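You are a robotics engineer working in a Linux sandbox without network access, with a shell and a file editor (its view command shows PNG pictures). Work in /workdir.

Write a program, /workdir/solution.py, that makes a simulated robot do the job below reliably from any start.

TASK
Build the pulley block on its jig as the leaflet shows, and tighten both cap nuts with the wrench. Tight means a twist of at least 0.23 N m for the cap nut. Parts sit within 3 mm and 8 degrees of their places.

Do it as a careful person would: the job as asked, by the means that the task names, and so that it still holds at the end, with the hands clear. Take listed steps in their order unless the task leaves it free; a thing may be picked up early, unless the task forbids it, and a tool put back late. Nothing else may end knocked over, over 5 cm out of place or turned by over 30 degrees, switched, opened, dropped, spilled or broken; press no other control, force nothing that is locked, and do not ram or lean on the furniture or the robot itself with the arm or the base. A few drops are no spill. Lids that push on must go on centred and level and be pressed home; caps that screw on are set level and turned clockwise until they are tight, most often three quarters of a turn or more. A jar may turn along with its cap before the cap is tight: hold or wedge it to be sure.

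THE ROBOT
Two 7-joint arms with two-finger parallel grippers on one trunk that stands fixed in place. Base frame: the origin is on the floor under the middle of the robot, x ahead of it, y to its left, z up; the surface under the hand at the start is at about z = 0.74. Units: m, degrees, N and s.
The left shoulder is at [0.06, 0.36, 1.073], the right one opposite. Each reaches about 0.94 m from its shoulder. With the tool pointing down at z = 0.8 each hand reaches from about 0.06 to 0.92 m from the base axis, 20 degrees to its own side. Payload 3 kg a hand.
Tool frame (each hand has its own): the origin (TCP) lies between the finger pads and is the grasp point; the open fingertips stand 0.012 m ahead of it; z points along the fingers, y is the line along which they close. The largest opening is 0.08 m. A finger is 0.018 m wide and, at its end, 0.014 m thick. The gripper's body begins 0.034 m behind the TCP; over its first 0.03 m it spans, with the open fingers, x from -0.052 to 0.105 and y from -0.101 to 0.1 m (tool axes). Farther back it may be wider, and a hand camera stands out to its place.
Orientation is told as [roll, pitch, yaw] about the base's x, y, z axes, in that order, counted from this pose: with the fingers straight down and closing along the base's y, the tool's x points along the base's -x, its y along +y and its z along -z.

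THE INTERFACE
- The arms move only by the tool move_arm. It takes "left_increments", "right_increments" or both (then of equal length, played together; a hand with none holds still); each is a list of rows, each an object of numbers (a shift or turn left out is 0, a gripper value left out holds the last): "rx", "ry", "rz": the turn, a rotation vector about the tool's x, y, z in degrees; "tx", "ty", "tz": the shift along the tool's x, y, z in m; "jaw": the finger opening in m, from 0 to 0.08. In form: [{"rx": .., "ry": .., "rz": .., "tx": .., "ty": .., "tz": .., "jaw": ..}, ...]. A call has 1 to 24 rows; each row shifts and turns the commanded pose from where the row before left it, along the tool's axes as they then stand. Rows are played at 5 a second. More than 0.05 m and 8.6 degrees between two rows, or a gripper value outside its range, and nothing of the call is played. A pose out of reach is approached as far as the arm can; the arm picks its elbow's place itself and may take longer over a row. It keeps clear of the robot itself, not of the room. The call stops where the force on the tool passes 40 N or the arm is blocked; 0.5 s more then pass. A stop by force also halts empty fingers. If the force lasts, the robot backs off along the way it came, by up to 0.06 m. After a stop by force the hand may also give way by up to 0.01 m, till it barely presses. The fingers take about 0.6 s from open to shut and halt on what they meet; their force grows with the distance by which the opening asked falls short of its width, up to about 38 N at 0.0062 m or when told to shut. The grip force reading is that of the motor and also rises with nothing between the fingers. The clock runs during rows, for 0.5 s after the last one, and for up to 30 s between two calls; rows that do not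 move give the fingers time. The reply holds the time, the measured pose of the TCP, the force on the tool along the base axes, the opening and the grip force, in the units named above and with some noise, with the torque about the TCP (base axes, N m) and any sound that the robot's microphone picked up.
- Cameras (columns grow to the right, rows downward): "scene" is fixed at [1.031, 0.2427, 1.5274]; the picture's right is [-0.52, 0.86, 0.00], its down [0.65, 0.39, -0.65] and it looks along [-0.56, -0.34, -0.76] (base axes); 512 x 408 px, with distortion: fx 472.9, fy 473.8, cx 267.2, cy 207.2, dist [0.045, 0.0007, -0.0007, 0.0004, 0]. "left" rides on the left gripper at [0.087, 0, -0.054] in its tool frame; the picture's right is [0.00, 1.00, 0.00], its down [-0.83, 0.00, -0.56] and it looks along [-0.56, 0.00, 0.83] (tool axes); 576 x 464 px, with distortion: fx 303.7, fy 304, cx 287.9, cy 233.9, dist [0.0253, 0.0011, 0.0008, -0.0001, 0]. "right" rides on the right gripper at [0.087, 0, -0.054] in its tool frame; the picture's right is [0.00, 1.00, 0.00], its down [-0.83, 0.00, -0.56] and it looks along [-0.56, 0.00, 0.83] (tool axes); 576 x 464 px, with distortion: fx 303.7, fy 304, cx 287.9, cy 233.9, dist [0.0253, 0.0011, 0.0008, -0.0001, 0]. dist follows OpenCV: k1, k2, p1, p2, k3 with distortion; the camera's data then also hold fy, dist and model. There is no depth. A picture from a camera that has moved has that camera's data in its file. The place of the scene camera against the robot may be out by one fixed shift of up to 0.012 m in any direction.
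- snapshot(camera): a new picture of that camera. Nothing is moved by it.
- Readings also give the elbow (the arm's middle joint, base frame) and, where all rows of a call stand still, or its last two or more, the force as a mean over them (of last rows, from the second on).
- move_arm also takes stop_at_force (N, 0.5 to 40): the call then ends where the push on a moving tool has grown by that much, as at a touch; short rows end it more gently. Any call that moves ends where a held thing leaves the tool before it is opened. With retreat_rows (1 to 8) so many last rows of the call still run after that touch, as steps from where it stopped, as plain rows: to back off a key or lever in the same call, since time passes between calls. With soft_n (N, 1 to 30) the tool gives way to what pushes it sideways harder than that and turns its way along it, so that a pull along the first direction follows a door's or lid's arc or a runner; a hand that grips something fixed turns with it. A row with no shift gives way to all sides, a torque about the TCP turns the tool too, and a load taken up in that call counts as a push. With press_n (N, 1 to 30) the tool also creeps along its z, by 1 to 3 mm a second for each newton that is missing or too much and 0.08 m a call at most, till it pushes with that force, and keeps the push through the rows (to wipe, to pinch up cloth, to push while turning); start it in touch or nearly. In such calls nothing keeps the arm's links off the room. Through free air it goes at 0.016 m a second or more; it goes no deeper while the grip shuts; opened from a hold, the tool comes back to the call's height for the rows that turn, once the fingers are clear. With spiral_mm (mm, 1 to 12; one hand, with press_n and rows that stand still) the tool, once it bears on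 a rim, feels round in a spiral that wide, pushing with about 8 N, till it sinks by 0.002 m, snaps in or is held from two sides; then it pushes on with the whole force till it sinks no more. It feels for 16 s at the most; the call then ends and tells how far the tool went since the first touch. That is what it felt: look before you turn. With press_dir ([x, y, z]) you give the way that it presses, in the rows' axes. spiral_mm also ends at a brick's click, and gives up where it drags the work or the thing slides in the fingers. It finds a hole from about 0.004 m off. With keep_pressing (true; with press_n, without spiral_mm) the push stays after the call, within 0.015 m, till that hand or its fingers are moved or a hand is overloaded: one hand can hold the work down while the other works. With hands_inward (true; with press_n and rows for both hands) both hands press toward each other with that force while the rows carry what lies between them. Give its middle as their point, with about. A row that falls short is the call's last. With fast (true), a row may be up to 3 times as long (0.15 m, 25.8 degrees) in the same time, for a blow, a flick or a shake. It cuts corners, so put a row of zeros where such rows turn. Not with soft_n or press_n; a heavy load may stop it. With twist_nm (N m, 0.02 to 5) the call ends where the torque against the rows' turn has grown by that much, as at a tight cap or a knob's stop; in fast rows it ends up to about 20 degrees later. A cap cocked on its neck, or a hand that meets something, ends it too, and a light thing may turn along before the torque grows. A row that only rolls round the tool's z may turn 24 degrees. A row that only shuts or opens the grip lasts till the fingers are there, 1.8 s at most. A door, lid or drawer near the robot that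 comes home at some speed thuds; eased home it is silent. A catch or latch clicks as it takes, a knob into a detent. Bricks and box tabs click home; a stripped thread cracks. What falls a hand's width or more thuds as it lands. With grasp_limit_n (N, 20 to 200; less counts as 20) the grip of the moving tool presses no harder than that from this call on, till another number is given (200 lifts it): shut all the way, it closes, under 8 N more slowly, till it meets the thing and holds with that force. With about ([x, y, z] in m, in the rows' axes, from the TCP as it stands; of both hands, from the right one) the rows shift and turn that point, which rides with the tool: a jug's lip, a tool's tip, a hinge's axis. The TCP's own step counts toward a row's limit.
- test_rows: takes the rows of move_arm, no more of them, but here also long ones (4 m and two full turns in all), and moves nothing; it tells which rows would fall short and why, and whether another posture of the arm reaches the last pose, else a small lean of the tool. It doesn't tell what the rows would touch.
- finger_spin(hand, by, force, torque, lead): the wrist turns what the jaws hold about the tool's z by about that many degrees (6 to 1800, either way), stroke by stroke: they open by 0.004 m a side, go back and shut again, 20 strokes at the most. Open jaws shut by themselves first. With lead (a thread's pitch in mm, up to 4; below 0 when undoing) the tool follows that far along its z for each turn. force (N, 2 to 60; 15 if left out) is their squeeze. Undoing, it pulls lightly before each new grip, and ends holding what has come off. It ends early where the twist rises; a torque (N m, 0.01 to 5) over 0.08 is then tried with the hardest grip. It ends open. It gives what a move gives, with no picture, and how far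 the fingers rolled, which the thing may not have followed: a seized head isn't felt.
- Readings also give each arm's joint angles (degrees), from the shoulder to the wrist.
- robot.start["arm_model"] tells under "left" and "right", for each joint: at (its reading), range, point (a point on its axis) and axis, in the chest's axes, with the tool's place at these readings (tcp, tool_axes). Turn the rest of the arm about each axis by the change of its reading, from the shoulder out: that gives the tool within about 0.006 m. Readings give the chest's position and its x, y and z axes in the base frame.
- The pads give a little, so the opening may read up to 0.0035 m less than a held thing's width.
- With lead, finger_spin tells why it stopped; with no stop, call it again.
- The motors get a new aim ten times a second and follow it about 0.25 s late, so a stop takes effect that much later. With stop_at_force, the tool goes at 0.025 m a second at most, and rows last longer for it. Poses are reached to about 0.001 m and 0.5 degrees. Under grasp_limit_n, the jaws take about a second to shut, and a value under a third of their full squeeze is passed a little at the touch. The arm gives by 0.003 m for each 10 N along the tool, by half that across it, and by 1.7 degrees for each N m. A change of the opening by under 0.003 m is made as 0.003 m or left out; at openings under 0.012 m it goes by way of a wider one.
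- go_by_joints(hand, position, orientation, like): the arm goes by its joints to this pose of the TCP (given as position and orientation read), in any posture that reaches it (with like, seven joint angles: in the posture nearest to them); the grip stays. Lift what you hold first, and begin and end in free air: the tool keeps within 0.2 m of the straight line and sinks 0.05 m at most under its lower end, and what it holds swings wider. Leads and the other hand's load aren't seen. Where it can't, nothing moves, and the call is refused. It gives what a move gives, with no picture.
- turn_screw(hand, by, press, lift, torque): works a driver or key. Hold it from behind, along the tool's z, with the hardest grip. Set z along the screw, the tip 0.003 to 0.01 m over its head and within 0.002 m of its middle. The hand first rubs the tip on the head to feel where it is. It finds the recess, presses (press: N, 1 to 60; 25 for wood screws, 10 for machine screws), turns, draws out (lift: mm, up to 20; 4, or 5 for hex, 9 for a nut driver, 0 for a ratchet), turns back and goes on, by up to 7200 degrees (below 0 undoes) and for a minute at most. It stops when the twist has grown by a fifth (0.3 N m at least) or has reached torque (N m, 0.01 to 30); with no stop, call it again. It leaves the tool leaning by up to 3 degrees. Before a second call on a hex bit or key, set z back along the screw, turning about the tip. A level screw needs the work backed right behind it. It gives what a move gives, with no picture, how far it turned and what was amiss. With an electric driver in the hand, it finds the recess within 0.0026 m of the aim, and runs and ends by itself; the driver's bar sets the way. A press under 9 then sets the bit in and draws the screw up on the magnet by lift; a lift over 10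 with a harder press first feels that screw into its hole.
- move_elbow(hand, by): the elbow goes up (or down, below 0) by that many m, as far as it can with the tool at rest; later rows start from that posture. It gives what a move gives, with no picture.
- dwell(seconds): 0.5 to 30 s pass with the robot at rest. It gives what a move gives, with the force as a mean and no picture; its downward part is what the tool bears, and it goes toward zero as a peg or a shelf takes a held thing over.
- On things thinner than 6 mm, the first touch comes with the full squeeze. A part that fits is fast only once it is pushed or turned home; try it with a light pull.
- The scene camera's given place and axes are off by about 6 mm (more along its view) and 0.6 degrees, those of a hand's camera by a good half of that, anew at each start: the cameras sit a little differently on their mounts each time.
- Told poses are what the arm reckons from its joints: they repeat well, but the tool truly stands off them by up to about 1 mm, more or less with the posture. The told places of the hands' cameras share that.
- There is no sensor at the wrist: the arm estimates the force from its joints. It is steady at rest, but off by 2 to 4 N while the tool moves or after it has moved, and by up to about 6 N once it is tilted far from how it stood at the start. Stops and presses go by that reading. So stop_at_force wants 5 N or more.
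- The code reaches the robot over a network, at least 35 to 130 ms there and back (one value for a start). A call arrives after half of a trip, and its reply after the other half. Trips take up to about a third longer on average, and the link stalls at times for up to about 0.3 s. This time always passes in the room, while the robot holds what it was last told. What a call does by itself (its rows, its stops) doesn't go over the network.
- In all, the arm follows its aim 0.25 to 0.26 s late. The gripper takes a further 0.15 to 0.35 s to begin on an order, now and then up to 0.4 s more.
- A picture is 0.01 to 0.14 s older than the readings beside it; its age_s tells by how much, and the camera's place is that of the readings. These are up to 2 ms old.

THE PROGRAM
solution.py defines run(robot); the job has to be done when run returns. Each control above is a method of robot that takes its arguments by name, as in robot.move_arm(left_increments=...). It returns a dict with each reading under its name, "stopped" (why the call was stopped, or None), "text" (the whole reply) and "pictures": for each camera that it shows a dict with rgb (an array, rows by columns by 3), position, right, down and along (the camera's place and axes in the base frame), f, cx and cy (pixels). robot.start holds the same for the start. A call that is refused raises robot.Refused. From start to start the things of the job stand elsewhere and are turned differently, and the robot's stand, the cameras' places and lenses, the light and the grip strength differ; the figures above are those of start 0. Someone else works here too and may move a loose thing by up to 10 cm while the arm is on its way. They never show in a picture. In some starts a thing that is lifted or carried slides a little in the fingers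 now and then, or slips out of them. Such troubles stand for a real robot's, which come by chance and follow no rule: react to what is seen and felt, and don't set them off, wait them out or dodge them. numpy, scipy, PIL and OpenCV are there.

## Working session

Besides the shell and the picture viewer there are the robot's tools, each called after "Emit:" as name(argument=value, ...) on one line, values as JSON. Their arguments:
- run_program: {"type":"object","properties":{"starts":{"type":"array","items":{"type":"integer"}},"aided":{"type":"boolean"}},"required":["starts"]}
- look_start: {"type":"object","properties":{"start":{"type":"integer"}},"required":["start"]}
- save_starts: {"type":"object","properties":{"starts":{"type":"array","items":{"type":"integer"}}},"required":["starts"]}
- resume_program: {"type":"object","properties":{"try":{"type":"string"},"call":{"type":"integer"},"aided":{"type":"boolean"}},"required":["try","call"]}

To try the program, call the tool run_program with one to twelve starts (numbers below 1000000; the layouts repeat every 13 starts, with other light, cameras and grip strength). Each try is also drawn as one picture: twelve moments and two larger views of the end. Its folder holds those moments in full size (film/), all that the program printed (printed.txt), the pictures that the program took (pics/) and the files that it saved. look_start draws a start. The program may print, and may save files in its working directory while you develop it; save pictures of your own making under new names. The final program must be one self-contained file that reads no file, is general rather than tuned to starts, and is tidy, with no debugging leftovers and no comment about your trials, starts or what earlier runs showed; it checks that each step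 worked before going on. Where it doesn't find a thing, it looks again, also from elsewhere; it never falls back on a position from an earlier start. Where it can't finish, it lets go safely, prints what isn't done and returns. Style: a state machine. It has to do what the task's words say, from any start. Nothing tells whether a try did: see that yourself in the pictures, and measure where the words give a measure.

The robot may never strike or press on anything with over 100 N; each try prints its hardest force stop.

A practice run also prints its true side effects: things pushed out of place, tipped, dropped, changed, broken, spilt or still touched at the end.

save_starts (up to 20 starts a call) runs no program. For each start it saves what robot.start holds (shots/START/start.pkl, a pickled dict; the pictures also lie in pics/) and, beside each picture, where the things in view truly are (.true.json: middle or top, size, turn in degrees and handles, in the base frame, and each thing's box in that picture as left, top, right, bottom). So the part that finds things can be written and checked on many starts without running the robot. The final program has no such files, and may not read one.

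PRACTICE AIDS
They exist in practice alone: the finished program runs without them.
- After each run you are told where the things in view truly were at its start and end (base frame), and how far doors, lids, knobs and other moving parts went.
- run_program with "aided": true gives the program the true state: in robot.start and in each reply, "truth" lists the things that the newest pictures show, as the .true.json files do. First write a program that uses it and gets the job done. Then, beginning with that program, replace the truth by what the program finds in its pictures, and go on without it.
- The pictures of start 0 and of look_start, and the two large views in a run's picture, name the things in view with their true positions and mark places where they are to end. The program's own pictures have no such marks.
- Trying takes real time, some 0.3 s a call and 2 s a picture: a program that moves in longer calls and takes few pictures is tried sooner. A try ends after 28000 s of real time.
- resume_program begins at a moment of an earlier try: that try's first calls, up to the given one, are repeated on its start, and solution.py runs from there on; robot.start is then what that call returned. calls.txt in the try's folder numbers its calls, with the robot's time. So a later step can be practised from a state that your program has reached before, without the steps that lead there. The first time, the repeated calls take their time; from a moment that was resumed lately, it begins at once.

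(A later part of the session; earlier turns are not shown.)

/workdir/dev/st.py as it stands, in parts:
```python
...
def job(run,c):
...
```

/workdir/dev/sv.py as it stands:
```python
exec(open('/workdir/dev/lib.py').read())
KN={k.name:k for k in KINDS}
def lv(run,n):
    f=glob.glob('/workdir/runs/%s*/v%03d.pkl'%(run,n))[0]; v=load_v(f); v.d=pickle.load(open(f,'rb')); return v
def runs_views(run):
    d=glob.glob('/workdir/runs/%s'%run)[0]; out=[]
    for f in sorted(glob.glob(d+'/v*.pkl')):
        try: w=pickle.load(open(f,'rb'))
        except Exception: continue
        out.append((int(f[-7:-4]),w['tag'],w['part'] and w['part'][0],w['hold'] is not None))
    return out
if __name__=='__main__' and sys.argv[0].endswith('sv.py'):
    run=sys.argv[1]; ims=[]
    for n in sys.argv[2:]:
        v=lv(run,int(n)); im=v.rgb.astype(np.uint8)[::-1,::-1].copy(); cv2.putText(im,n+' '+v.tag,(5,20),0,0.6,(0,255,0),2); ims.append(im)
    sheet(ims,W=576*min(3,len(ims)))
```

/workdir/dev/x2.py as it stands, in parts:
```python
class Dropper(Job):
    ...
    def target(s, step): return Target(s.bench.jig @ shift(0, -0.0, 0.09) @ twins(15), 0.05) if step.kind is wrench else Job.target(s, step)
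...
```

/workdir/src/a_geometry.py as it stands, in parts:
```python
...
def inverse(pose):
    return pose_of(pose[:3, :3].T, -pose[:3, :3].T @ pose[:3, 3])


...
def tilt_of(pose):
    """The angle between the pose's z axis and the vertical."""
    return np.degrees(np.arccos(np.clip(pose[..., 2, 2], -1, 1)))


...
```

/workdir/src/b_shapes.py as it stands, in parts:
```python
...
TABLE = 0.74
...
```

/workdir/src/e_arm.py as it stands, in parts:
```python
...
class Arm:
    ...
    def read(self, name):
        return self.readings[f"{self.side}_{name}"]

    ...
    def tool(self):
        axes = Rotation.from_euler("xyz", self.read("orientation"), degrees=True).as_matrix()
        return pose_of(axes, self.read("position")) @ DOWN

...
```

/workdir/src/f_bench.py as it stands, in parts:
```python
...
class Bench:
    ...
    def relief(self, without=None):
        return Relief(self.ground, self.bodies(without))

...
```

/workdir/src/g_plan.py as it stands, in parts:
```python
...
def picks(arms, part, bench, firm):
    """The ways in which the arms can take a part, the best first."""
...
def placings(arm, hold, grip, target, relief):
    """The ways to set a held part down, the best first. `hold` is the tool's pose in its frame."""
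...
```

```bash
cd /workdir && cat dev/dry.py dev/res.py dev/x1.py dev/st.py dev/hook.py dev/lg.sh dev/mk.sh dev/sub.py
```

```text
exec(open('/workdir/dev/st.py').read())
R=np.random.default_rng(1)
def fresh(s):
    d=pickle.load(open('/workdir/dev/bench%d.pkl'%s,'rb')); j=Dry(Fake(s))
    b=j.bench=Bench(d['jig'],d['leaflet']); b.fixed=d['ground']; b.top,b.ground,b.rails=d['top'],d['ground'],d['light']; b.loose=[Part(KN[n],p) for n,p in d['parts']]
    j.surveys=1; j.out=[]; j.arm=j.arms[0]; return j
def jitter(pose,mm,deg): return shift(*R.normal(0,mm*MM,2))@about_middle(Shape(Prism(circle(1),0,1)),pose,R.normal(0,deg))
class Dry(Job):
    def inspect(s): s.inspected=True; s.part.pose=jitter(s.part.pose,0.5,0.5); return State.PLAN
    def survey(s): s.out.append('SURVEY!'); return State.CHOOSE
    def pick(s):
        s.arm=s.way.arm; s.hold=nudged(inverse(s.part.pose)@s.way.tool,R.normal(0,1,6)*[4e-4,2e-4,4e-4,.3,.3,.3]); s.bench.loose.remove(s.part)
        if s.part.kind is wrench and s.wrench_home is None: s.wrench_home=s.part.pose
        s.out.append('%s %s%.0f c%.1f'%(s.part.kind.name[-4:],s.arm.side[0],180-tilt_of(s.way.tool),s.way.cost)+('x%d'%(s.way.grip.frame[0,3]*1e3) if s.part.kind is wrench else '')); return State.CARRY
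    def lay_down(s,pose):
        s.out.append('LAY(%d,%d,y%d,t%d)'%(*pose[:2,3]*1e3,heading(pose[:,0]),tilt_of(pose))); s.hold=None; s.part.pose=jitter(pose,1,2); s.inspected=False; s.bench.loose.append(s.part)
    def mount(s):
        s.part.pose=s.end.pose; s.hold=None; s.bench.mounted.append(s.part)
        if s.part.kind is nut: s.part.pose=s.seat(s.steps[0])@turn(z=R.uniform(0,60)); s.nuts[s.steps[0].stud]=s.part; s.part.need=R.uniform(26,42)
        s.out.append('|'); return s.step_done()
    def fit(s):
        n=s.nuts[s.steps[0].stud]; a=min(s.end.swing,n.need); n.need-=a; n.pose=n.pose@turn(z=-a); s.out.append('fit c%.1f y%d s%d'%(s.end.cost,heading(s.end.pose[:,0]),s.end.swing)); return s.step_done() if n.need<=0 else State.CARRY
    def put_back(s):
        p,lift=s.end.pose,s.end.lift; s.out.append('back t%.0f +%.0f'%(tilt_of(p),lift*1e3)); s.hold=None; return s.step_done()
    def finish(s): s.out.append('LEFT %d'%len(s.steps) if s.steps else 'OK')
if sys.argv[0].endswith('dry.py'):
    for n in map(int,sys.argv[1:]):
        t=time.time(); j=fresh(n%13)
        if n>=13:
            j.bench.mounted=[Part(s.kind,j.seat(s)@turn(z=R.uniform(0,60)*(s.kind is nut))) for s in STEPS[:10]]; j.steps=list(STEPS[10:]); j.bench.loose=[p for p in j.bench.loose if p.kind is wrench]
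            j.nuts={-1:j.bench.mounted[8],1:j.bench.mounted[9]}
            for p in j.nuts.values(): p.need=R.uniform(26,42)
        j.state=State.CHOOSE; j.run(); print(n,' '.join(j.out),'%.0fs'%(time.time()-t),flush=True)


import glob as _glob
_KN = {k.name: k for k in KINDS}
def restore(robot, run, c, v=None):
    """A Job as it was at the CHOOSE at call c; with v, holding what view v holds."""
    d = _glob.glob('/workdir/runs/%s*' % run)[0]; s = _pk.load(open(d + '/c%04d.pkl' % c, 'rb'))
    st = robot.start
    if 'arm_model' not in st: st['arm_model'] = _pk.load(open('/workdir/shots/0/start.pkl', 'rb'))['arm_model']
    j = Job(_Robot(robot)); _job[0] = j
    b = j.bench = Bench(s['jig'], s['leaflet']); b.fixed = s['ground']; b.top, b.ground, b.rails = s['top'], s['ground'], s['light']
    b.loose = [Part(_KN[n], p) for n, p in s['parts']]; b.mounted = [Part(_KN[n], p) for n, p in s['mounted']]
    for a, (side, mount, jig) in zip(j.arms, s['arms']):
        a.mount, a.jig = mount, jig
        if side == s['arm']: j.arm = a
    for a, w in zip(j.arms, s.get('woods', [])): a.wood = w
    for p, f in zip(b.loose, s.get('fallen', [])): p.fallen = f
    b.fixed = s.get('fixed', b.fixed)
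    j.steps = list(STEPS[len(STEPS) - s['steps']:]); j.nuts = {k: b.mounted[i] for k, i in s['nuts'].items()}; j.wrench_home = s['home']; j.surveys = 1
    if v is not None:
        w = _pk.load(open(d + '/v%03d.pkl' % v, 'rb')); kind = _KN[w['part'][0]]
        j.arm = min(j.arms, key=lambda a: -np.linalg.norm(a.tool[:3, 3] - a.home[:3, 3])); b.move_jig(j.arm.jig)
        j.part = min((p for p in b.loose if p.kind is kind), key=lambda p: apart(p.pose, w['part'][1])); b.loose.remove(j.part); j.part.pose = w['part'][1]
        j.hold = w['hold']; j.way = Pick(j.arm, j.part.pose @ j.hold, kind.grips[0], True, 0)
        if kind is wrench and j.wrench_home is None: j.wrench_home = j.part.pose
    return j
def run(robot):
    j = restore(robot, '034_start27', 296)
    j.steps = j.steps[:1]; j.missing = lambda: []
    j.spin = lambda: State.FINISH
    j.state=State.CHOOSE; j.run()
exec(open('/workdir/dev/sv.py').read())
class Fake:
    class Refused(Exception): pass
    def __init__(s,n): s.start=pickle.load(open('/workdir/shots/%d/start.pkl'%(n%13),'rb'))
def job(run,c):
    d=glob.glob('/workdir/runs/%s'%run)[0]; s=pickle.load(open(d+'/c%04d.pkl'%c,'rb'))
    j=Job(Fake(int(d.split('start')[-1])))
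    b=j.bench=Bench(s['jig'],s['leaflet']); b.fixed=s['ground']; b.top,b.ground,b.rails=s['top'],s['ground'],s['light']
    b.loose=[Part(KN[n],p) for n,p in s['parts']]; b.mounted=[Part(KN[n],p) for n,p in s['mounted']]
    for a,(side,mount,jig) in zip(j.arms,s['arms']):
        a.mount,a.jig=mount,jig
        if side==s['arm']: j.arm=a
    for a, w in zip(j.arms, s.get('woods', [])): a.wood = w
    for p, f in zip(b.loose, s.get('fallen', [])): p.fallen = f
    b.fixed = s.get('fixed', b.fixed)
    j.steps=list(STEPS[len(STEPS)-s['steps']:]); j.nuts={k:b.mounted[i] for k,i in s['nuts'].items()}; j.wrench_home=s['home']; j.surveys=1
    return j
def bench_image(b,marks=(),scale=1):
    h=b.relief().tight-TABLE
    im=cv2.applyColorMap(np.uint8(np.clip(np.sqrt(h/0.1),0,1)*255),cv2.COLORMAP_TURBO)[:,:,::-1].copy()
    top=b.top.repeat(2,0).repeat(2,1); im[(h<=0)&top]=(120,90,50); im[(h<=0)&~top]=(0,0,0); im[(h<=0)&(b.rails.repeat(2,0).repeat(2,1)>0.3)]=(220,200,150)
    for p in marks: cv2.circle(im,tuple(np.rint((np.array(p)[:2]-AREA[0])/MM).astype(int).tolist()),2,(255,255,255),-1)
    return cv2.resize(np.ascontiguousarray(im.transpose(1,0,2)[::-1,::-1]),None,fx=scale,fy=scale,interpolation=cv2.INTER_AREA)


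# ---- dev hook ----
import pickle as _pk, time as _tm, traceback as _tb
_log = open('log.txt', 'w'); _jlog = open('joints.txt', 'w'); _n = [0]; _tag = ['']; _calls = [0]; _job = [None]; _truth = [None]; _t = [0]
def LOG(*a):
    with np.printoptions(precision=2, suppress=True, linewidth=200):
        print(*[round(float(x), 2) if isinstance(x, (float, np.floating)) else x for x in a], file=_log, flush=True)
def P6(T):
    return None if T is None else '(%.1f %.1f %.1f y%.1f t%.1f)' % (*(T[:3, 3] * 1000 - [0, 0, 740]), heading(T[:, 0]), tilt_of(T))
def D6(a, b): return step_between(a, b) * [1e3, 1e3, 1e3, 1, 1, 1]
_View_init = View.__init__
def _vinit(self, picture, camera, tool=None, opening=None, wood=None):
    _View_init(self, picture, camera, tool, opening, wood); self.n = _n[0]
    p = {k: v for k, v in picture.items() if k != 'rgb'}
    p['png'] = cv2.imencode('.png', np.asarray(picture['rgb']))[1]
    j = _job[0]
    _pk.dump(dict(pic=p, camera=camera, tool=tool, opening=opening, wood=wood, tag=_tag[0], truth=_truth[0], hold=j.hold, part=j.part and (j.part.kind.name, j.part.pose),
                  jig=j.bench and j.bench.jig, mounted=j.bench and [(q.kind.name, q.pose) for q in j.bench.mounted], loose=j.bench and [(q.kind.name, q.pose) for q in j.bench.loose]), open('v%03d.pkl' % _n[0], 'wb')); _n[0] += 1
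View.__init__ = _vinit
class _Robot:
    def __init__(s, r): s._r = r
    def __getattr__(s, k):
        f = getattr(s._r, k)
        if k in ('start', 'Refused'): return f
        def g(**kw):
            r = f(**kw); _calls[0] += 1; _t[0] = r.get('time_s', _t[0])
            if k == 'snapshot': _truth[0] = r.get('truth')
            else: print(_calls[0], k, *[r.get(h + x) for h in ('left', 'right') for x in ('_position', '_orientation', '_joint angles', '_elbow')], file=_jlog, flush=True)
            odd = [l for l in r['text'].split('\n') if l and not l.startswith(('left_', 'right_', 'chest', 'time_s', 'hardest press', 'stops so', 'left joints', 'right joints', 'picture'))]
            if odd and k != 'snapshot': LOG('      !', _calls[0], k, [a for a in kw if 'incr' not in a][:1], ' | '.join(odd).split('; the commanded')[0].replace('the force on the tool changed by as much as was asked', 'touch')[:230])
            return r
        return g
def _true(kind, p):
    c = [t for t in _truth[0] or [] if kind.name.split()[-1] in t['name']]
    if not c: return ''
    t = min(c, key=lambda t: np.linalg.norm(np.array(t['centre']) - p))
    return 'true%s y%s t%s' % (np.round((np.array(t['centre']) - p) * 1e3).astype(int).tolist(), t.get('yaw'), t.get('tilt'))
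def _wrap(name, say):
    f = globals()[name]
    def g(*a, **k):
        r = f(*a, **k); say(r, *a, **k); return r
    globals()[name] = g
_wrap('calibrate', lambda r, v, j: LOG('   cal', D6(CAMERA_MOUNT, r[0]), P6(r[1]), r[2]))
_wrap('find_in_hand', lambda r, v, kind, hold, *a: LOG('   hand v%d' % v.n, D6(EYE, inverse(r[0]) @ hold @ EYE)[3:], 'mid', (apply(inverse(r[0]), kind.centre) - apply(inverse(hold), kind.centre)) * 1e3, 'sh', r[1], 'w', v.opening * 1e3, _true(kind, apply(v.tool @ inverse(r[0]), kind.centre))))
_wrap('find_pivoted', lambda r, v, kind, hold, *a: LOG('   pivot v%d' % v.n, D6(EYE, inverse(r[0]) @ hold @ EYE)[3:], 'mid', (apply(inverse(r[0]), kind.centre) - apply(inverse(hold), kind.centre)) * 1e3, 'sh', r[1], 'w', v.opening * 1e3, _true(kind, apply(v.tool @ inverse(r[0]), kind.centre))))
Job.see_hold.__defaults__ = Job.see_hold.__defaults__[:-1] + (find_in_hand,)
_wrap('find_on_stud', lambda r, v, kind, seat, *a: LOG('   stud v%d' % v[-1].n, D6(seat, r[0]), 'sh', r[1], _true(kind, apply(r[0], kind.centre))))
_wrap('sightings', lambda r, m, kind, *a: _tag[0] == 'inspect' and LOG('   seen v%d' % m.views[-1].n, [(P6(p.pose), _true(kind, p.middle)) for p in r]))
_wrap('find_fallen', lambda r, v, kind, *a: LOG('   fallen v%d' % v[-1].n, r and (P6(r.pose), _true(kind, r.middle))))
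_wrap('refine', lambda r, v, kind, pose, *a: _tag[0] in ('pick', 'put_back') and LOG('   refine v%d' % v[-1].n, (r[0][:3, 3] - pose[:3, 3]) * 1e3, D6(pose, r[0])[3:], 'sh', r[1], _true(kind, apply(r[0], kind.centre))))
_wrap('find_through_ring', lambda r, v, pose, w: LOG('   through v%d' % v.n, D6(pose, r), P6(r), _true(nut, apply(r, nut.centre))))
_rh = Job.ring_height
def _r(self):
    r = _rh(self); LOG('   ring', r * 1e3, P6(self.arm.tool @ inverse(self.hold)), np.array(self.arm.read('wrist_force')), np.array(self.arm.read('ft_torque')), _true(nut, self.seat(self.steps[0])[:3, 3])); return r
Job.ring_height = _r
_feel = Arm.feel
def _f(self, *a):
    r = _feel(self, *a); LOG('   feel short', r * 1e3, P6(self.tool), np.array(self.read('wrist_force'))); return r
Arm.feel = _f
def _state(name):
    f = getattr(Job, name)
    def g(self):
        _tag[0] = name; _job[0] = self; t = _tm.process_time()
        if name not in ('choose', 'plan', 'carry'): LOG(name.upper(), self.part.kind.name if self.part else '', 'call', _calls[0], 't%d' % _t[0], 'v%d' % _n[0])
        if name == 'choose' and self.bench and self.hold is None and self.steps:
            b = self.bench
            _pk.dump(dict(jig=b.jig, leaflet=b.leaflet, top=b.top, ground=b.ground, light=b.rails, parts=[(p.kind.name, p.pose) for p in b.loose], mounted=[(p.kind.name, p.pose) for p in b.mounted],
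                          arms=[(a.side, a.mount, a.jig) for a in self.arms], woods=[a.wood for a in self.arms], fixed=b.fixed, fallen=[p.fallen for p in b.loose], arm=self.arm.side, steps=len(self.steps), nuts={k: b.mounted.index(v) for k, v in self.nuts.items()}, home=self.wrench_home), open('c%04d.pkl' % _calls[0], 'wb'))
        try: r = f(self)
        except Exception as e:
            LOG('   EXC', repr(e), '' if isinstance(e, Hindered) else _tb.format_exc()); raise
        if name == 'plan' and self.inspected: LOG('   plan', self.way and (self.way.arm.side, P6(self.way.tool), round(self.way.cost, 1), self.way.firm), 'clearing' * self.clearing)
        if name == 'survey': LOG('   loose', [(p.kind.name[-4:], *np.round(p.middle[:2] * 1e3).astype(int).tolist()) for p in self.bench.loose])
        if _tm.process_time() - t > 25: LOG('   cpu', _tm.process_time() - t, 'MB', __import__('resource').getrusage(0).ru_maxrss // 1024)
        return r
    setattr(Job, name, g)
for _s in State: _state(_s.name.lower())
def run(robot):
    Job(_Robot(robot)).run()
#!/bin/bash
sed 's/np.float64//g; s/np.True_/T/; s/np.False_/F/; s/  */ /g' /workdir/runs/$1/log.txt | cut -c1-${2:-190}
#!/bin/bash
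cd /workdir; cat src/[a-z]_*.py dev/hook.py $1 > solution.py; python -m py_compile solution.py
def sub(path, old, new):
    path='/workdir/src/'+{'a':'a_geometry','b':'b_shapes','c':'c_vision','d':'d_finding','e':'e_arm','f':'f_bench','g':'g_plan','h':'h_job'}[path]+'.py'
    s=open(path).read(); assert s.count(old)==1,(path,old,s.count(old)); open(path,'w').write(s.replace(old,new))
def between(path, start, end, new):
    p='/workdir/src/'+{'a':'a_geometry','b':'b_shapes','c':'c_vision','d':'d_finding','e':'e_arm','f':'f_bench','g':'g_plan','h':'h_job'}[path]+'.py'
    s=open(p).read(); assert s.count(start)==1,(start,s.count(start)); i=s.index(start); j=s.index(end,i) if end else len(s); open(p,'w').write(s[:i]+new+s[j:])
```

```bash
cd /workdir && bash dev/lg.sh 039_start55 170 | sed -n '/call 3[4-9][0-9]/,$p' | head -120
```

```text
MOUNT collar call 349 t807 v100
 ! 351 move_arm [] stopped in row 4 (left hand): the held thing left the tool
 EXC Hindered('stopped in row 4 (left hand): the held thing left the tool; the commanded pose is now the measured one') 
RECOVER collar call 351 t814 v100
SEARCH call 353 t818 v100
 fallen v103 None
SURVEY call 362 t838 v104
 loose [('late', 264, 148), ('ench', 335, -40), ('llar', 520, 224), (' nut', 754, 28), (' nut', 500, 160)]
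 cpu 33.18 MB 515
INSPECT collar call 379 t877 v112
 seen v114 [('(515.0 220.6 10.9 y122.2 t90.1)', '')]
 plan ('left', '(520.5 224.1 15.8 y32.2 t172.5)', (1.7), T) 
PICK collar call 385 t919 v115
 refine v115 [ 0.14 0.06 -0. ] [-0.01 1.09 0. ] sh 0.59 
 feel short -0.03 (520.4 224.0 15.3 y32.0 t172.5) [-2.1 0.3 0.4]
 hand v116 [-0. -0.19 -0.27] mid [ 0.02 -0.15 0.68] sh 0.61 w 20.7 
STAGE collar call 394 t935 v117
 hand v117 [ 0.01 -0.2 0.17] mid [-0.02 -0.06 0.04] sh 0.69 w 20.7 
 feel short 0.87 (600.0 120.3 15.4 y89.6 t173.0) [-1.8 0.2 4.8]
 cpu 44.3 MB 515
INSPECT collar call 403 t980 v118
 seen v120 [('(599.7 114.4 10.9 y-179.6 t89.9)', '')]
 plan ('left', '(599.7 120.2 15.9 y90.4 t180.0)', (0.3), T) 
PICK collar call 410 t996 v121
 refine v121 [ 0.13 -0.05 0. ] [ 0.05 -0.48 0.01] sh 0.57 
 feel short -0.28 (599.5 121.2 15.1 y90.2 t179.7) [-2.1 -0.5 1.7]
 hand v122 [ 0. -0.42 0.32] mid [ 0.01 -0.08 0.54] sh 0.56 w 20.7 
STAGE collar call 419 t1012 v123
 hand v123 [ 0. -0.11 0. ] mid [-0.02 0.01 0.04] sh 0.51 w 20.7 
 feel short 1.19 (601.1 121.2 15.4 y60.1 t179.8) [-3.1 0.4 0.6]
 cpu 43.37 MB 515
INSPECT collar call 429 t1058 v124
 seen v126 [('(597.6 115.8 10.9 y149.0 t90.0)', '')]
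 plan ('left', '(600.6 120.8 15.9 y59.0 t180.0)', (0.2), T) 
PICK collar call 436 t1074 v127
 refine v127 [-0.11 -0.08 0. ] [0.01 1.13 0. ] sh 0.55 
 feel short -0.27 (601.2 120.9 15.1 y58.8 t179.8) [-2.7 0. 3.1]
 hand v128 [ 0. -0.25 0.05] mid [-0. 0.07 0.34] sh 0.53 w 20.7 
STAGE collar call 447 t1092 v129
 hand v129 [-0. -0.24 -0.36] mid [-0.03 -0.05 0.04] sh 0.6 w 20.7 
 feel short 1.18 (579.4 139.6 15.2 y119.3 t179.1) [-2.3 0.6 4.5]
 cpu 41.54 MB 515
INSPECT collar call 458 t1139 v130
 seen v132 [('(582.3 134.0 10.9 y-151.5 t89.9)', '')]
 plan ('left', '(579.5 139.1 15.9 y118.5 t180.0)', (0.1), T) 
PICK collar call 464 t1154 v133
 refine v133 [0.16 0.34 0. ] [0.08 0.96 0. ] sh 0.65 
 feel short 0.02 (579.5 138.7 15.4 y118.6 t179.6) [-2.7 1.3 0.2]
 hand v134 [ 0. -0.3 -0.23] mid [-0.01 -0.1 0.51] sh 0.64 w 20.7 
STAGE collar call 474 t1172 v135
 hand v135 [ 0.01 -0.26 0.53] mid [-0.03 0.05 0.14] sh 0.57 w 20.7 
 feel short 0.84 (620.0 139.8 15.4 y45.4 t179.4) [-2.4 0.5 3.6]
 cpu 40.95 MB 515
INSPECT collar call 484 t1219 v136
 seen v138 [('(616.4 136.2 10.9 y135.2 t90.2)', '')]
 plan ('left', '(620.4 140.4 15.9 y45.2 t180.0)', (0.1), T) 
PICK collar call 491 t1236 v139
 refine v139 [-0.29 -0.51 0. ] [ 0. 1.46 -0.01] sh 0.6 
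 feel short 0.61 (620.6 139.9 16.0 y45.0 t179.8) [-3.8 1.7 0.1]
 hand v140 [ 0. -0.3 0.14] mid [-0. 0.11 0.25] sh 0.5 w 20.7 
STAGE collar call 501 t1252 v141
 hand v141 [-0. -0.15 -0.12] mid [-0.02 0.01 0.04] sh 0.56 w 20.7 
 feel short 1.11 (580.8 160.3 15.9 y-134.9 t179.0) [-3.1 1.2 4.3]
 cpu 46.53 MB 515
INSPECT collar call 509 t1299 v142
 seen v144 [('(576.4 156.3 10.9 y134.9 t90.2)', '')]
 plan ('left', '(580.5 160.4 15.9 y44.9 t180.0)', (0.2), T) 
PICK collar call 515 t1313 v145
 refine v145 [ 0.22 -0.09 0.01] [ 0.04 0.53 -0. ] sh 0.55 
 feel short -0.09 (580.4 161.3 15.3 y44.7 t179.5) [-2.6 0.7 0.7]
 hand v146 [ 0. -0.3 -0.08] mid [-0.01 0.03 0.34] sh 0.52 w 20.7 
STAGE collar call 527 t1332 v147
 hand v147 [-0. -0.26 0.53] mid [0.06 0.04 1. ] sh 0.52 w 20.7 
 feel short 1.66 (580.0 140.4 16.7 y90.2 t179.2) [-2.7 0.8 3.2]
 cpu 43.74 MB 515
INSPECT collar call 535 t1375 v148
 seen v150 [('(579.3 134.0 10.9 y179.3 t89.8)', '')]
 plan ('left', '(579.3 139.8 15.9 y89.3 t180.0)', (0.0), T) 
PICK collar call 542 t1391 v151
 refine v151 [0.27 0.24 0. ] [0.13 0.47 0.01] sh 0.57 
 feel short -0.19 (579.0 139.8 15.2 y89.3 t179.8) [-3.2 0.6 0.8]
 hand v152 [ 0.01 -0.4 -0.07] mid [-0.01 -0.07 0.43] sh 0.59 w 20.7 
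STAGE collar call 551 t1407 v153
 hand v153 [ 0.01 -0.26 -0.01] mid [-0.03 -0.12 0.02] sh 0.63 w 20.7 
 feel short 0.94 (580.4 120.0 15.1 y120.2 t179.5) [-1.9 1. 2. ]
 cpu 35.29 MB 515
INSPECT collar call 557 t1448 v154
 seen v156 [('(582.7 114.8 10.9 y-151.4 t90.0)', '')]
 plan ('left', '(579.9 119.9 15.9 y118.6 t180.0)', (0.2), T) 
PICK collar call 563 t1463 v157
 refine v157 [0.29 0.2 0. ] [0.05 1.9 0. ] sh 0.64 
 feel short -0.17 (580.1 120.7 15.2 y118.6 t179.8) [-2.7 0. 0.6]
 hand v158 [ 0.01 -0.3 -0.47] mid [-0.02 -0.07 0.23] sh 0.59 w 20.7 
STAGE collar call 575 t1482 v159
 hand v159 [ 0.01 -0.18 -0.24] mid [-0.03 -0.02 0.06] sh 0.65 w 20.7 
 feel short 0.97 (579.9 140.7 15.0 y164.6 t179.6) [-2. 0.4 4.3]
 cpu 39.77 MB 515
INSPECT collar call 585 t1529 v160
 seen v162 [('(574.8 141.5 10.9 y76.1 t90.0)', '')]
 plan ('left', '(580.4 140.1 15.9 y-13.9 t180.0)', (0.2), T) 
PICK collar call 591 t1542 v163
 refine v163 [ 0.02 0.32 -0. ] [-0.06 0.01 0.01] sh 0.6 
 feel short -0.67 (580.5 140.5 14.7 y-13.8 t179.6) [-2.6 0.7 1.4]
 hand v164 [-0. -0.12 -0.26] mid [ 0.01 -0.06 0.36] sh 0.41 w 20.7 
STAGE collar call 599 t1556 v165
 hand v165 [ 0.01 -0.32 0.35] mid [-0.04 -0.11 0.04] sh 0.62 w 20.7 
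 feel short 1.08 (599.5 119.7 14.7 y120.3 t179.6) [-1.8 -0.1 1.8]
 cpu 36.4 MB 515
INSPECT collar call 607 t1602 v166
 seen v168 [('(602.2 114.1 10.9 y-152.3 t90.0)', '')]
 plan ('left', '(599.5 119.2 15.9 y117.7 t180.0)', (0.3), T) 
PICK collar call 613 t1617 v169
 refine v169 [0.3 0.13 0. ] [ 0.04 2.77 -0.01] sh 0.66 
 feel short -0.67 (599.3 119.0 14.7 y117.4 t179.6) [-2.1 0.5 1.6]
 hand v170 [ 0. -0.28 0.55] mid [-0.01 -0.15 0.45] sh 0.6 w 20.7 
STAGE collar call 623 t1634 v171
 ! 624 move_arm [] stopped in row 10 (left hand): the held thing left the tool
 EXC Hindered('stopped in row 10 (left hand): the held thing left the tool; the commanded pose is now the measured one') 
RECOVER collar call 624 t1666 v171
SEARCH call 626 t1670 v171
```

```bash
cd /workdir && cat src/e_arm.py
```

```text
# ---------------------------------------------------------------------------
# The arms
# ---------------------------------------------------------------------------

CAMERA_MOUNT = pose_of(np.array([[0, -0.82708, -0.56208], [1, 0, 0], [0, -0.56208, 0.82708]]),
                       (0.0875, 0, -0.054))
WIDE_OPEN = 0.08
TOUCH_N = 6.5
CRUISE = 55 * MM        # the least height at which anything is moved across the table
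ROWS_PER_CALL = 24
LINK_RADIUS = 0.07
AROUND_LINK = unit(np.array([way for way in itertools.product((-1, 0, 1), (-1, 0, 1), (-1, 0))
                             if any(way)], np.float32)) * LINK_RADIUS
ASIDE = 22              # degrees of the third joint, for holding the elbow to one side
SWIVELS = -10, 10, -52, 52      # degrees off its top: where the elbow can be kept, and where it may stray


class Hindered(Exception):
    """A move ended early: the hand met something, or lost what it held."""


class FellShort(Hindered):
    """A move ended early because the arm does not reach so far."""


def told_camera(picture):
    axes = np.column_stack([picture["right"], picture["down"], picture["along"]])
    return pose_of(Rotation.from_matrix(axes).as_matrix(), picture["position"])


def lean_and_yaw(tools):
    """Splits the turn of tool poses into a yaw and a lean (a level rotation vector) after it."""
    ahead = tools[:, :3, 2]
    lean = unit(np.cross(-UP, ahead)) * np.degrees(np.arccos(np.clip(-ahead[:, 2:], -1, 1)))
    back = Rotation.from_rotvec(-lean, degrees=True).apply(-tools[:, :3, 0])
    return lean, np.degrees(np.arctan2(back[:, 1], back[:, 0]))


def paced(poses, pace=0.035):
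    """Poses, one a row, that follow a path, speeding up and slowing down softly."""
    steps = np.array([step_between(*pair) for pair in zip(poses, poses[1:])])
    efforts = np.maximum(np.linalg.norm(steps[:, :3], axis=1) / pace,
                         np.linalg.norm(steps[:, 3:], axis=1) / 8) + 1e-9
    ends = np.cumsum(efforts)
    for count in itertools.count(1):
        speeds = np.minimum(np.minimum(np.arange(count) + 1, count - np.arange(count)) / 4, 1)
        if speeds.sum() >= ends[-1]:
            break
    marks = np.cumsum(speeds) / speeds.sum() * ends[-1]
    index = np.minimum(np.searchsorted(ends, marks), len(steps) - 1)
    shares = 1 - (ends[index] - marks) / efforts[index]
    return [nudged(poses[k], steps[k] * share) for k, share in zip(index, shares)]


class Chain:
    """An arm's joints, for telling which poses it reaches with its elbow up."""

    def __init__(self, model, chest):
        self.at, self.range = np.array(model["at"]), np.array(model["range"])
        self.points = apply(chest, model["point"])
        self.axes = unit(np.array(model["axis"]) @ chest[:3, :3].T)
        self.tool = chest @ pose_of(np.array(model["tool_axes"]).T, model["tcp"])
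        self.mirror = np.sign(self.axes[0, 2])

    def forward(self, angles):
        """The tool's poses, and a point and the axis of every joint."""
        poses, points, axes = np.tile(EYE, (len(angles), 1, 1)), [], []
        for point, axis, change in zip(self.points, self.axes, (angles - self.at).T):
            points.append(poses[:, :3, :3] @ point + poses[:, :3, 3])
            axes.append(poses[:, :3, :3] @ axis)
            joint = steps_as_poses(np.c_[np.zeros((len(angles), 3)), np.outer(change, axis)])
            joint[:, :3, 3] = point - joint[:, :3, :3] @ point
            poses = poses @ joint
        return poses @ self.tool, np.stack(points, 1), np.stack(axes, 1)

    def balls(self, angles):
        """The middles of balls that fill the upper arm, the elbow, the forearm and the wrist."""
        tools, points, axes = self.forward(angles)
        shoulder, _, upper, elbow, _, wrist, flange = points.transpose(1, 0, 2)
        forearm = axes[:, 4] * np.sign(np.sum(axes[:, 4] * (wrist - elbow), 1, keepdims=True))
        bulge = self.mirror * unit(np.cross(flange - wrist, tools[:, :3, 2]))
        return np.stack([upper + share * (shoulder - upper) for share in (0.1, 0.35)]
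                        + [elbow + side * axes[:, 3] for side in (-0.055, 0, 0.055)]
                        + [wrist - back * forearm + side * bulge for back, side in
                           ((0.31, 0), (0.23, 0), (0.16, 0.03), (0.08, 0.07), (0, 0.07), (0, 0))], 1)

    def overlaps(self, angles, relief):
        """How deep the links would be in what stands on the table, for each of the SWIVELS."""
        balls = self.balls(angles)
        axis = unit(balls[:, -1:] - self.points[0])
        aside = np.cross(axis, balls - self.points[0])
        aside[:, -3:] = 0
        swung = np.float32([balls + np.sin(swivel) * aside + (1 - np.cos(swivel)) * np.cross(axis, aside)
                            for swivel in np.radians(SWIVELS)])
        return relief.under(swung[..., None, :] + AROUND_LINK, roomy=True).max((2, 3))

    def bearing(self, tools):
        way = tools[:, :2, 3] - self.points[0, :2]
        return np.degrees(np.arctan2(way[:, 1], way[:, 0]))

    def stretch(self, places):
        return np.linalg.norm(places - self.points[0, :2], axis=-1)

    def wrist_roll(self, tools):
        """About where the last joint stands at these poses."""
        middle = self.range[6].mean()
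        return middle + wrap(self.mirror * (self.bearing(tools) - lean_and_yaw(tools)[1]) - middle)

    def solve(self, tools, third=0.0):
        """For each pose: how awkward it is (inf out of reach), and the joints' angles.

        The third joint's angle is given: with 0 the elbow is at its top.
        """
        angles = np.tile([0.0, 25, third, 110, 0, 45, 0], (len(tools), 1))
        angles[:, 0], angles[:, 6] = self.mirror * self.bearing(tools), self.wrist_roll(tools)
        guess, free = angles[:, 6].copy(), [0, 1, 3, 4, 5, 6]
        for _ in range(12):
            poses, points, axes = self.forward(angles)
            turns = Rotation.from_matrix(tools[:, :3, :3] @ poses[:, :3, :3].transpose(0, 2, 1))
            miss = np.c_[tools[:, :3, 3] - poses[:, :3, 3], 0.2 * turns.as_rotvec()]
            slopes = np.dstack([np.cross(axes, poses[:, None, :3, 3] - points), 0.2 * axes])[:, free]
            step = np.linalg.solve(slopes @ slopes.transpose(0, 2, 1) + 2e-4 * np.eye(6),
                                   slopes @ miss[..., None])[..., 0]
            angles[:, free] += np.degrees(step / np.maximum(1, 2 * abs(step).max(1))[:, None])
            angles[:, 3] = np.maximum(angles[:, 3], self.range[3, 0])
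        room = np.minimum(angles - self.range[:, 0], self.range[:, 1] - angles).min(1)
        room = np.minimum(room, np.minimum(guess - self.range[6, 0], self.range[6, 1] - guess))
        bend = angles[:, 5] * np.exp(1j * np.radians(angles[:, 4]))     # of the wrist: down, and sideways
        cost = (np.maximum(35 - room, 0) / 20) ** 2 + 2 * ramp(bend.real + abs(bend.imag) / 3, 20, -10)
        cost[(room < 10) | (np.linalg.norm(miss, axis=1) > MM)] = np.inf
        return cost, angles


class Arm:
    """One arm with its hand and camera."""

    def __init__(self, robot, side, readings):
        self.robot, self.side, self.readings = robot, side, readings
        chest = pose_of(np.array(readings["chest axes"]).T, readings["chest position"])
        self.chain = Chain(readings["arm_model"][side], chest)
        self.home = shift(0.27, 0.5 if side == "left" else -0.5, 1.15) @ DOWN
        self.mount = CAMERA_MOUNT
        self.jig = None     # the jig's pose as this arm reckons it
        self.wood = None    # the hue of the table in its camera

    def read(self, name):
        return self.readings[f"{self.side}_{name}"]

    @property
    def tool(self):
        axes = Rotation.from_euler("xyz", self.read("orientation"), degrees=True).as_matrix()
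        return pose_of(axes, self.read("position")) @ DOWN

    @property
    def opening(self):
        return self.read("width")

    def call(self, control, **arguments):
        """Uses a control of the robot and returns why it stopped, if it did."""
        self.readings.update(getattr(self.robot, control)(**arguments))
        return self.readings["stopped"]

    def play(self, rows, **options):
        """Plays rows of any number, up to one that is out of reach. False if they were stopped."""
        for first in range(0, len(rows), ROWS_PER_CALL):
            options[f"{self.side}_increments"] = rows[first:first + ROWS_PER_CALL]
            if self.call("move_arm", **options) or "out of reach" in self.readings["text"]:
                break
        return not self.readings["stopped"]

    def follow(self, poses, jaw=None, jaw_row=0, **options):
        """Takes the tool through these poses, one a row. False if it was stopped on the way."""
        steps = [step_between(first, second) for first, second in zip([self.tool, *poses], poses)]
        rows = [dict(zip(("tx", "ty", "tz", "rx", "ry", "rz"), map(float, step))) for step in steps]
        if jaw is not None:
            rows[jaw_row]["jaw"] = float(min(jaw, WIDE_OPEN))
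        return self.play(rows + [{}, {}], **options)

    def sweep(self, poses, jaw=None, jaw_row=0, within=(12 * MM, 5)):
        """Like follow(), for a move through free air that has to arrive."""
        if not self.follow(poses, jaw, jaw_row):
            raise Hindered(self.readings["stopped"])
        if not is_near(self.tool, poses[-1], *within):
            raise FellShort("the hand fell short of its goal")

    def slide(self, goal, pace=8 * MM, **options):
        """A short, straight move. False if it was stopped on the way."""
        step = step_between(self.tool, goal)
        count = int(max(np.linalg.norm(step[:3]) / pace, np.linalg.norm(step[3:]) / 3)) + 1
        return self.follow([nudged(self.tool, step * k / count) for k in range(1, count + 1)],
                           **options)

    def rise(self, by, **options):
        return self.slide(shift(z=by) @ self.tool, **options)

    def feel(self, height, pace=2.5 * MM):
        """Lowers the tool to a height, or until it touches. Returns how far above that it ended."""
        self.rise(height - self.tool[2, 3], pace=pace, stop_at_force=TOUCH_N)
        return self.tool[2, 3] - height

    def settle(self, goal):
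        """Goes to a pose near by, and makes up for the friction in the joints."""
        for tolerance in (0.3, 0.3, 0.4, 0.5, 0.7, 1.0, 1.5):
            if is_near(self.tool, goal, tolerance * MM, tolerance + 0.1):
                return
            if not self.slide(goal):
                break
        raise Hindered("the hand does not come to rest at its goal")

    def route(self, goal, upright_midway=False):
        """Closely spaced poses on the direct way to the goal, within the wrist's range."""
        ends = np.array([self.tool, goal])
        leans, yaws = lean_and_yaw(ends)
        rolls = np.array([self.read("joint angles")[6], self.chain.wrist_roll(ends)[1]])
        likely = self.chain.bearing(ends) - self.chain.mirror * rolls
        yaws = likely + wrap(yaws - likely)
        midway = leans.mean(0) * (not upright_midway)
        count = int(max(apart(*ends) / (8 * MM), abs(yaws[1] - yaws[0]) / 3,
                        np.linalg.norm(leans - midway, axis=1).max() / 1.5)) + 2
        turns = np.zeros((count, 6))
        turns[:, 5] = np.linspace(*yaws, count)
        shares = np.maximum(np.linspace([1, -1], [-1, 1], count), 0)
        moves = np.c_[np.linspace(*ends[:, :3, 3], count), midway + shares @ (leans - midway)]
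        return steps_as_poses(moves) @ steps_as_poses(turns) @ DOWN

    def raised(self, route, relief, points):
        """The route, raised till these points of the hand and the arm's links are clear."""
        step_up = shift(z=1) - EYE
        needed = np.maximum(relief.lift(route, points, roomy=True) + 8 * MM,
                            TABLE + CRUISE - apply(route, points)[..., 2].min(1))
        angles = self.chain.solve(route + np.multiply.outer(needed.clip(0), step_up))[1]
        needed += np.clip(2.5 * self.chain.overlaps(angles, relief).max(0), 0, 0.15)
        count = np.arange(len(route))
        ahead = np.maximum(abs(count - count[:, None]) - 2, 0) * 6 * MM
        return route + np.multiply.outer((needed - ahead).max(1).clip(0), step_up)

    def clear_route(self, goal, relief, points):
        """A raised route. The tool comes upright on it if that keeps the wrist from whirling round."""
        routes = [self.raised(self.route(goal, upright), relief, points) for upright in (False, True)]
        (_, direct), (costs, upright) = map(self.chain.solve, routes)
        whirls = [abs(np.diff(angles[:, 4])).max() for angles in (direct, upright)]
        return routes[1] if np.isfinite(costs).all() and whirls[1] + 10 < whirls[0] else routes[0]

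    def travel(self, goal, relief, load=np.zeros((0, 3)), jaw=None):
        """Goes up, across and down to the goal, keeping the hand and its load over everything."""
        points = np.vstack([hand_points(self.opening, self.opening if jaw is None else jaw), load])
        poses = self.clear_route(goal, relief, points)
        rising, across, sinking = map(paced, ([self.tool, poses[0]], poses, [poses[-1], goal]))
        if self.chain.overlaps(self.chain.solve(goal[None])[1], relief).max() < 0:
            self.sweep(rising + across + sinking, jaw, len(rising))
            self.raise_elbow()
        else:
            self.sweep(rising + across, jaw, len(rising), within=(0.04, 12))
            clearest = min((0, -ASIDE, ASIDE), key=lambda third: self.cramp(goal, relief, third))
            self.swing_elbow(clearest, goal[2, 3] + 0.08)
            self.sweep(paced([self.tool, goal]))

    def cramp(self, goal, relief, third):
        """How little room the arm has on its way down to the goal, with its third joint at this angle."""
        costs, angles = self.chain.solve(np.array([self.tool, goal]), third)
        return self.chain.overlaps(angles[1:], relief).clip(-0.04).sum() + 0.01 * min(costs.max(), 50)

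    def raise_elbow(self):
        """Brings the elbow back up where it has strayed to one side."""
        cost, angles = self.chain.solve(self.tool[None])
        sag = self.chain.forward(angles)[1][0, 3, 2] - self.read("elbow")[2]
        if np.isfinite(cost[0]) and sag > 0.03:
            self.call("move_elbow", hand=self.side, by=float(sag))

    def swing_elbow(self, third, height):
        """Brings the third joint to this angle, with the tool at least so high."""
        angles = self.read("joint angles")
        if abs(wrap(angles[2] - third, 180)) > 10:
            self.rise(max(height - self.tool[2, 3], 0), pace=0.02)
            usual = self.chain.solve(self.tool[None], third)[1][0]
            turned_over = np.r_[wrap(usual[:3] * [1, -1, 1] + [180, 0, 180]), usual[3:]]
            like = min(usual, turned_over, key=lambda posture: abs(posture - angles).sum())
            self.call("go_by_joints", hand=self.side, position=self.read("position"),
                      orientation=self.read("orientation"), like=like.tolist())

    def set_jaw(self, opening):
        self.play([{"jaw": float(min(opening, WIDE_OPEN))}, {}, {}, {}])

    def look(self):
        picture = self.robot.snapshot(camera=self.side)["pictures"][self.side]
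        axes = told_camera(picture)[:3, :3] @ CAMERA_MOUNT[:3, :3].T
        tool = pose_of(Rotation.from_matrix(axes).as_matrix(), self.read("position"))
        return View(picture, tool @ self.mount, tool, self.opening, self.wood)
```

```bash
cd /workdir && cat > /tmp/t1.py <<'E'
exec(open('/workdir/dev/st.py').read())
j=job('039_start55',379)
p=[q for q in j.bench.loose if q.kind is collar][0]; j.part=p
print(tilt_of(p.pose), j.steps[0].text)
ways=picks(j.arms,p,j.bench,True)
rel=j.bench.relief(without=p)
t=j.target(j.steps[0]); print(t.leeway)
for w in ways:
    lean=180-tilt_of(w.tool)
    if lean<25: continue
    hold=inverse(p.pose)@w.tool
    e=placings(w.arm,hold,w.grip,replace(t,leeway=0.05),rel)
    print(w.arm.side,'lean %.0f'%lean,'camup' if w.tool[2,0]>0 else 'camdn','gz %.1f'%(w.grip.frame[2,3]*1e3),'z %.1f'%((w.tool[2,3]-TABLE)*1e3),'cost %.1f'%w.cost,len(e),[('%.1f'%(x.lift*1e3),'%.1f'%x.cost) for x in e[:3]], 'minlift %.1f'%(min([x.lift for x in e],default=1)*1e3))
E
python /tmp/t1.py
```

```text
89.86101982622444 the second collar on its stud
0.004
left lean 30 camup gz 5.8 z 16.4 cost 2.8 6 [('8.1', '4.0'), ('8.1', '4.4'), ('14.1', '4.7')] minlift 8.1
left lean 30 camdn gz 5.8 z 16.4 cost 2.8 9 [('11.2', '4.6'), ('13.6', '4.9'), ('19.2', '5.0')] minlift 11.2
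left lean 38 camup gz 5.8 z 16.5 cost 2.9 9 [('8.2', '3.0'), ('8.2', '3.5'), ('8.2', '4.0')] minlift 8.2
left lean 45 camup gz 5.8 z 16.3 cost 3.2 12 [('8.1', '2.6'), ('8.1', '3.0'), ('8.1', '3.6')] minlift 8.1
left lean 30 camup gz 5.8 z 16.4 cost 3.9 6 [('8.1', '4.0'), ('8.1', '4.4'), ('14.3', '4.7')] minlift 8.1
right lean 30 camdn gz 5.8 z 16.4 cost 4.2 11 [('8.1', '3.4'), ('8.1', '3.4'), ('8.1', '3.5')] minlift 8.1
right lean 30 camup gz 5.8 z 16.4 cost 4.2 1 [('23.4', '8.2')] minlift 23.4
left lean 38 camup gz 5.8 z 16.5 cost 4.2 9 [('8.2', '3.0'), ('8.2', '3.5'), ('8.2', '4.0')] minlift 8.2
left lean 30 camdn gz 9.5 z 16.4 cost 4.2 9 [('7.5', '4.4'), ('9.9', '4.7'), ('15.5', '4.8')] minlift 7.5
left lean 30 camup gz 9.5 z 16.4 cost 4.2 6 [('4.4', '3.8'), ('4.4', '4.2'), ('10.4', '4.5')] minlift 4.4
left lean 38 camup gz 9.5 z 16.5 cost 4.5 12 [('4.5', '2.8'), ('4.5', '3.3'), ('4.5', '3.8')] minlift 4.5
left lean 45 camup gz 5.8 z 16.3 cost 4.6 12 [('8.1', '2.7'), ('8.1', '3.0'), ('8.1', '3.7')] minlift 8.1
right lean 38 camup gz 5.8 z 16.5 cost 4.7 4 [('8.2', '7.0'), ('29.1', '7.2'), ('17.1', '7.5')] minlift 8.2
left lean 45 camup gz 9.5 z 16.3 cost 4.8 12 [('4.4', '2.5'), ('4.4', '2.8'), ('4.4', '3.5')] minlift 4.4
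left lean 30 camup gz 9.5 z 16.4 cost 5.2 6 [('11.8', '4.2'), ('11.8', '4.6'), ('18.0', '4.9')] minlift 11.8
right lean 45 camup gz 5.8 z 16.3 cost 5.2 12 [('8.1', '4.5'), ('14.7', '5.2'), ('8.1', '5.7')] minlift 8.1
right lean 30 camdn gz 9.5 z 16.4 cost 5.5 10 [('11.8', '3.6'), ('11.8', '3.6'), ('11.8', '3.6')] minlift 11.8
right lean 30 camup gz 9.5 z 16.4 cost 5.5 1 [('27.1', '8.4')] minlift 27.1
left lean 38 camup gz 9.5 z 16.5 cost 5.6 9 [('11.9', '3.2'), ('11.9', '3.7'), ('11.9', '4.2')] minlift 11.9
left lean 30 camup gz 5.8 z 16.4 cost 5.8 6 [('8.1', '4.0'), ('8.1', '4.4'), ('14.0', '4.7')] minlift 8.1
left lean 30 camdn gz 5.8 z 16.4 cost 5.8 9 [('11.6', '4.6'), ('13.5', '4.9'), ('19.2', '5.0')] minlift 11.6
left lean 30 camup gz 5.8 z 16.4 cost 5.8 6 [('8.1', '4.0'), ('8.1', '4.4'), ('14.1', '4.7')] minlift 8.1
left lean 30 camdn gz 5.8 z 16.4 cost 5.8 9 [('11.2', '4.6'), ('13.6', '4.9'), ('19.2', '5.0')] minlift 11.2
left lean 38 camup gz 5.8 z 16.5 cost 5.9 9 [('8.2', '3.0'), ('8.2', '3.5'), ('8.2', '4.0')] minlift 8.2
left lean 38 camup gz 5.8 z 16.5 cost 5.9 9 [('8.2', '3.0'), ('8.2', '3.5'), ('8.2', '4.0')] minlift 8.2
left lean 45 camup gz 9.5 z 16.3 cost 6.0 12 [('11.8', '2.8'), ('11.8', '3.2'), ('11.8', '3.8')] minlift 11.8
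right lean 38 camup gz 9.5 z 16.5 cost 6.1 4 [('11.9', '7.2'), ('32.8', '7.4'), ('20.8', '7.7')] minlift 11.9
left lean 45 camup gz 5.8 z 16.3 cost 6.2 12 [('8.1', '2.6'), ('8.1', '3.0'), ('8.1', '3.6')] minlift 8.1
left lean 45 camup gz 5.8 z 16.3 cost 6.2 12 [('8.1', '2.6'), ('8.1', '3.0'), ('8.1', '3.6')] minlift 8.1
right lean 45 camup gz 9.5 z 16.3 cost 6.7 12 [('11.8', '4.6'), ('18.4', '5.4'), ('11.8', '5.9')] minlift 11.8
left lean 30 camup gz 5.8 z 16.4 cost 6.9 6 [('8.1', '4.0'), ('8.1', '4.4'), ('14.3', '4.7')] minlift 8.1
left lean 30 camup gz 5.8 z 16.4 cost 6.9 6 [('8.1', '4.0'), ('8.1', '4.4'), ('14.2', '4.7')] minlift 8.1
right lean 30 camdn gz 5.8 z 16.4 cost 7.2 11 [('8.1', '3.4'), ('8.1', '3.4'), ('8.1', '3.5')] minlift 8.1
right lean 30 camup gz 5.8 z 16.4 cost 7.2 1 [('23.4', '8.2')] minlift 23.4
right lean 30 camdn gz 5.8 z 16.4 cost 7.2 11 [('8.1', '3.4'), ('8.1', '3.4'), ('8.1', '3.5')] minlift 8.1
right lean 30 camup gz 5.8 z 16.4 cost 7.2 1 [('23.3', '8.2')] minlift 23.3
left lean 38 camup gz 5.8 z 16.5 cost 7.2 9 [('8.2', '3.0'), ('8.2', '3.5'), ('8.2', '4.0')] minlift 8.2
left lean 38 camup gz 5.8 z 16.5 cost 7.2 9 [('8.2', '3.0'), ('8.2', '3.5'), ('8.2', '4.0')] minlift 8.2
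left lean 30 camup gz 9.5 z 16.4 cost 7.2 6 [('4.4', '3.8'), ('4.4', '4.2'), ('10.4', '4.5')] minlift 4.4
left lean 30 camdn gz 9.5 z 16.4 cost 7.2 9 [('7.5', '4.4'), ('9.9', '4.7'), ('15.5', '4.8')] minlift 7.5
left lean 30 camup gz 9.5 z 16.4 cost 7.2 6 [('4.4', '3.8'), ('4.4', '4.2'), ('10.3', '4.5')] minlift 4.4
left lean 30 camdn gz 9.5 z 16.4 cost 7.2 9 [('7.9', '4.4'), ('9.8', '4.7'), ('15.5', '4.8')] minlift 7.9
left lean 38 camup gz 9.5 z 16.5 cost 7.5 12 [('4.5', '2.8'), ('4.5', '3.3'), ('4.5', '3.8')] minlift 4.5
left lean 38 camup gz 9.5 z 16.5 cost 7.5 12 [('4.5', '2.8'), ('4.5', '3.3'), ('4.5', '3.8')] minlift 4.5
left lean 45 camup gz 5.8 z 16.3 cost 7.6 12 [('8.1', '2.7'), ('8.1', '3.0'), ('8.1', '3.7')] minlift 8.1
left lean 45 camup gz 5.8 z 16.3 cost 7.6 12 [('8.1', '2.7'), ('8.1', '3.0'), ('8.1', '3.7')] minlift 8.1
right lean 38 camup gz 5.8 z 16.5 cost 7.7 4 [('8.2', '7.0'), ('29.1', '7.2'), ('17.1', '7.5')] minlift 8.2
right lean 38 camup gz 5.8 z 16.5 cost 7.7 4 [('8.2', '7.0'), ('29.1', '7.2'), ('17.2', '7.5')] minlift 8.2
left lean 45 camup gz 9.5 z 16.3 cost 7.8 12 [('4.4', '2.5'), ('4.4', '2.8'), ('4.4', '3.5')] minlift 4.4
left lean 45 camup gz 9.5 z 16.3 cost 7.8 12 [('4.4', '2.5'), ('4.4', '2.8'), ('4.4', '3.5')] minlift 4.4
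left lean 30 camup gz 9.5 z 16.4 cost 8.1 6 [('11.8', '4.2'), ('11.8', '4.6'), ('18.0', '4.9')] minlift 11.8
left lean 30 camup gz 9.5 z 16.4 cost 8.2 6 [('11.8', '4.2'), ('11.8', '4.6'), ('17.9', '4.9')] minlift 11.8
right lean 45 camup gz 5.8 z 16.3 cost 8.2 12 [('8.1', '4.5'), ('14.7', '5.2'), ('8.1', '5.7')] minlift 8.1
right lean 45 camup gz 5.8 z 16.3 cost 8.2 12 [('8.1', '4.5'), ('14.6', '5.2'), ('8.1', '5.7')] minlift 8.1
right lean 30 camdn gz 9.5 z 16.4 cost 8.5 10 [('11.8', '3.6'), ('11.8', '3.6'), ('11.8', '3.6')] minlift 11.8
right lean 30 camup gz 9.5 z 16.4 cost 8.5 1 [('27.0', '8.4')] minlift 27.0
right lean 30 camdn gz 9.5 z 16.4 cost 8.5 10 [('11.8', '3.6'), ('11.8', '3.6'), ('11.8', '3.6')] minlift 11.8
right lean 30 camup gz 9.5 z 16.4 cost 8.5 1 [('27.1', '8.4')] minlift 27.1
left lean 38 camup gz 9.5 z 16.5 cost 8.5 9 [('11.9', '3.2'), ('11.9', '3.7'), ('11.9', '4.2')] minlift 11.9
left lean 38 camup gz 9.5 z 16.5 cost 8.6 9 [('11.9', '3.2'), ('11.9', '3.7'), ('11.9', '4.2')] minlift 11.9
left lean 45 camup gz 9.5 z 16.3 cost 9.0 12 [('11.8', '2.8'), ('11.8', '3.2'), ('11.8', '3.8')] minlift 11.8
left lean 45 camup gz 9.5 z 16.3 cost 9.0 12 [('11.8', '2.8'), ('11.8', '3.2'), ('11.8', '3.8')] minlift 11.8
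right lean 38 camup gz 9.5 z 16.5 cost 9.1 3 [('11.9', '7.2'), ('32.8', '7.4'), ('20.8', '7.7')] minlift 11.9
right lean 38 camup gz 9.5 z 16.5 cost 9.1 4 [('11.9', '7.2'), ('32.8', '7.4'), ('20.9', '7.7')] minlift 11.9
right lean 45 camup gz 9.5 z 16.3 cost 9.7 12 [('11.8', '4.6'), ('18.3', '5.4'), ('11.8', '5.9')] minlift 11.8
right lean 45 camup gz 9.5 z 16.3 cost 9.7 12 [('11.8', '4.6'), ('18.4', '5.4'), ('11.8', '5.9')] minlift 11.8
```

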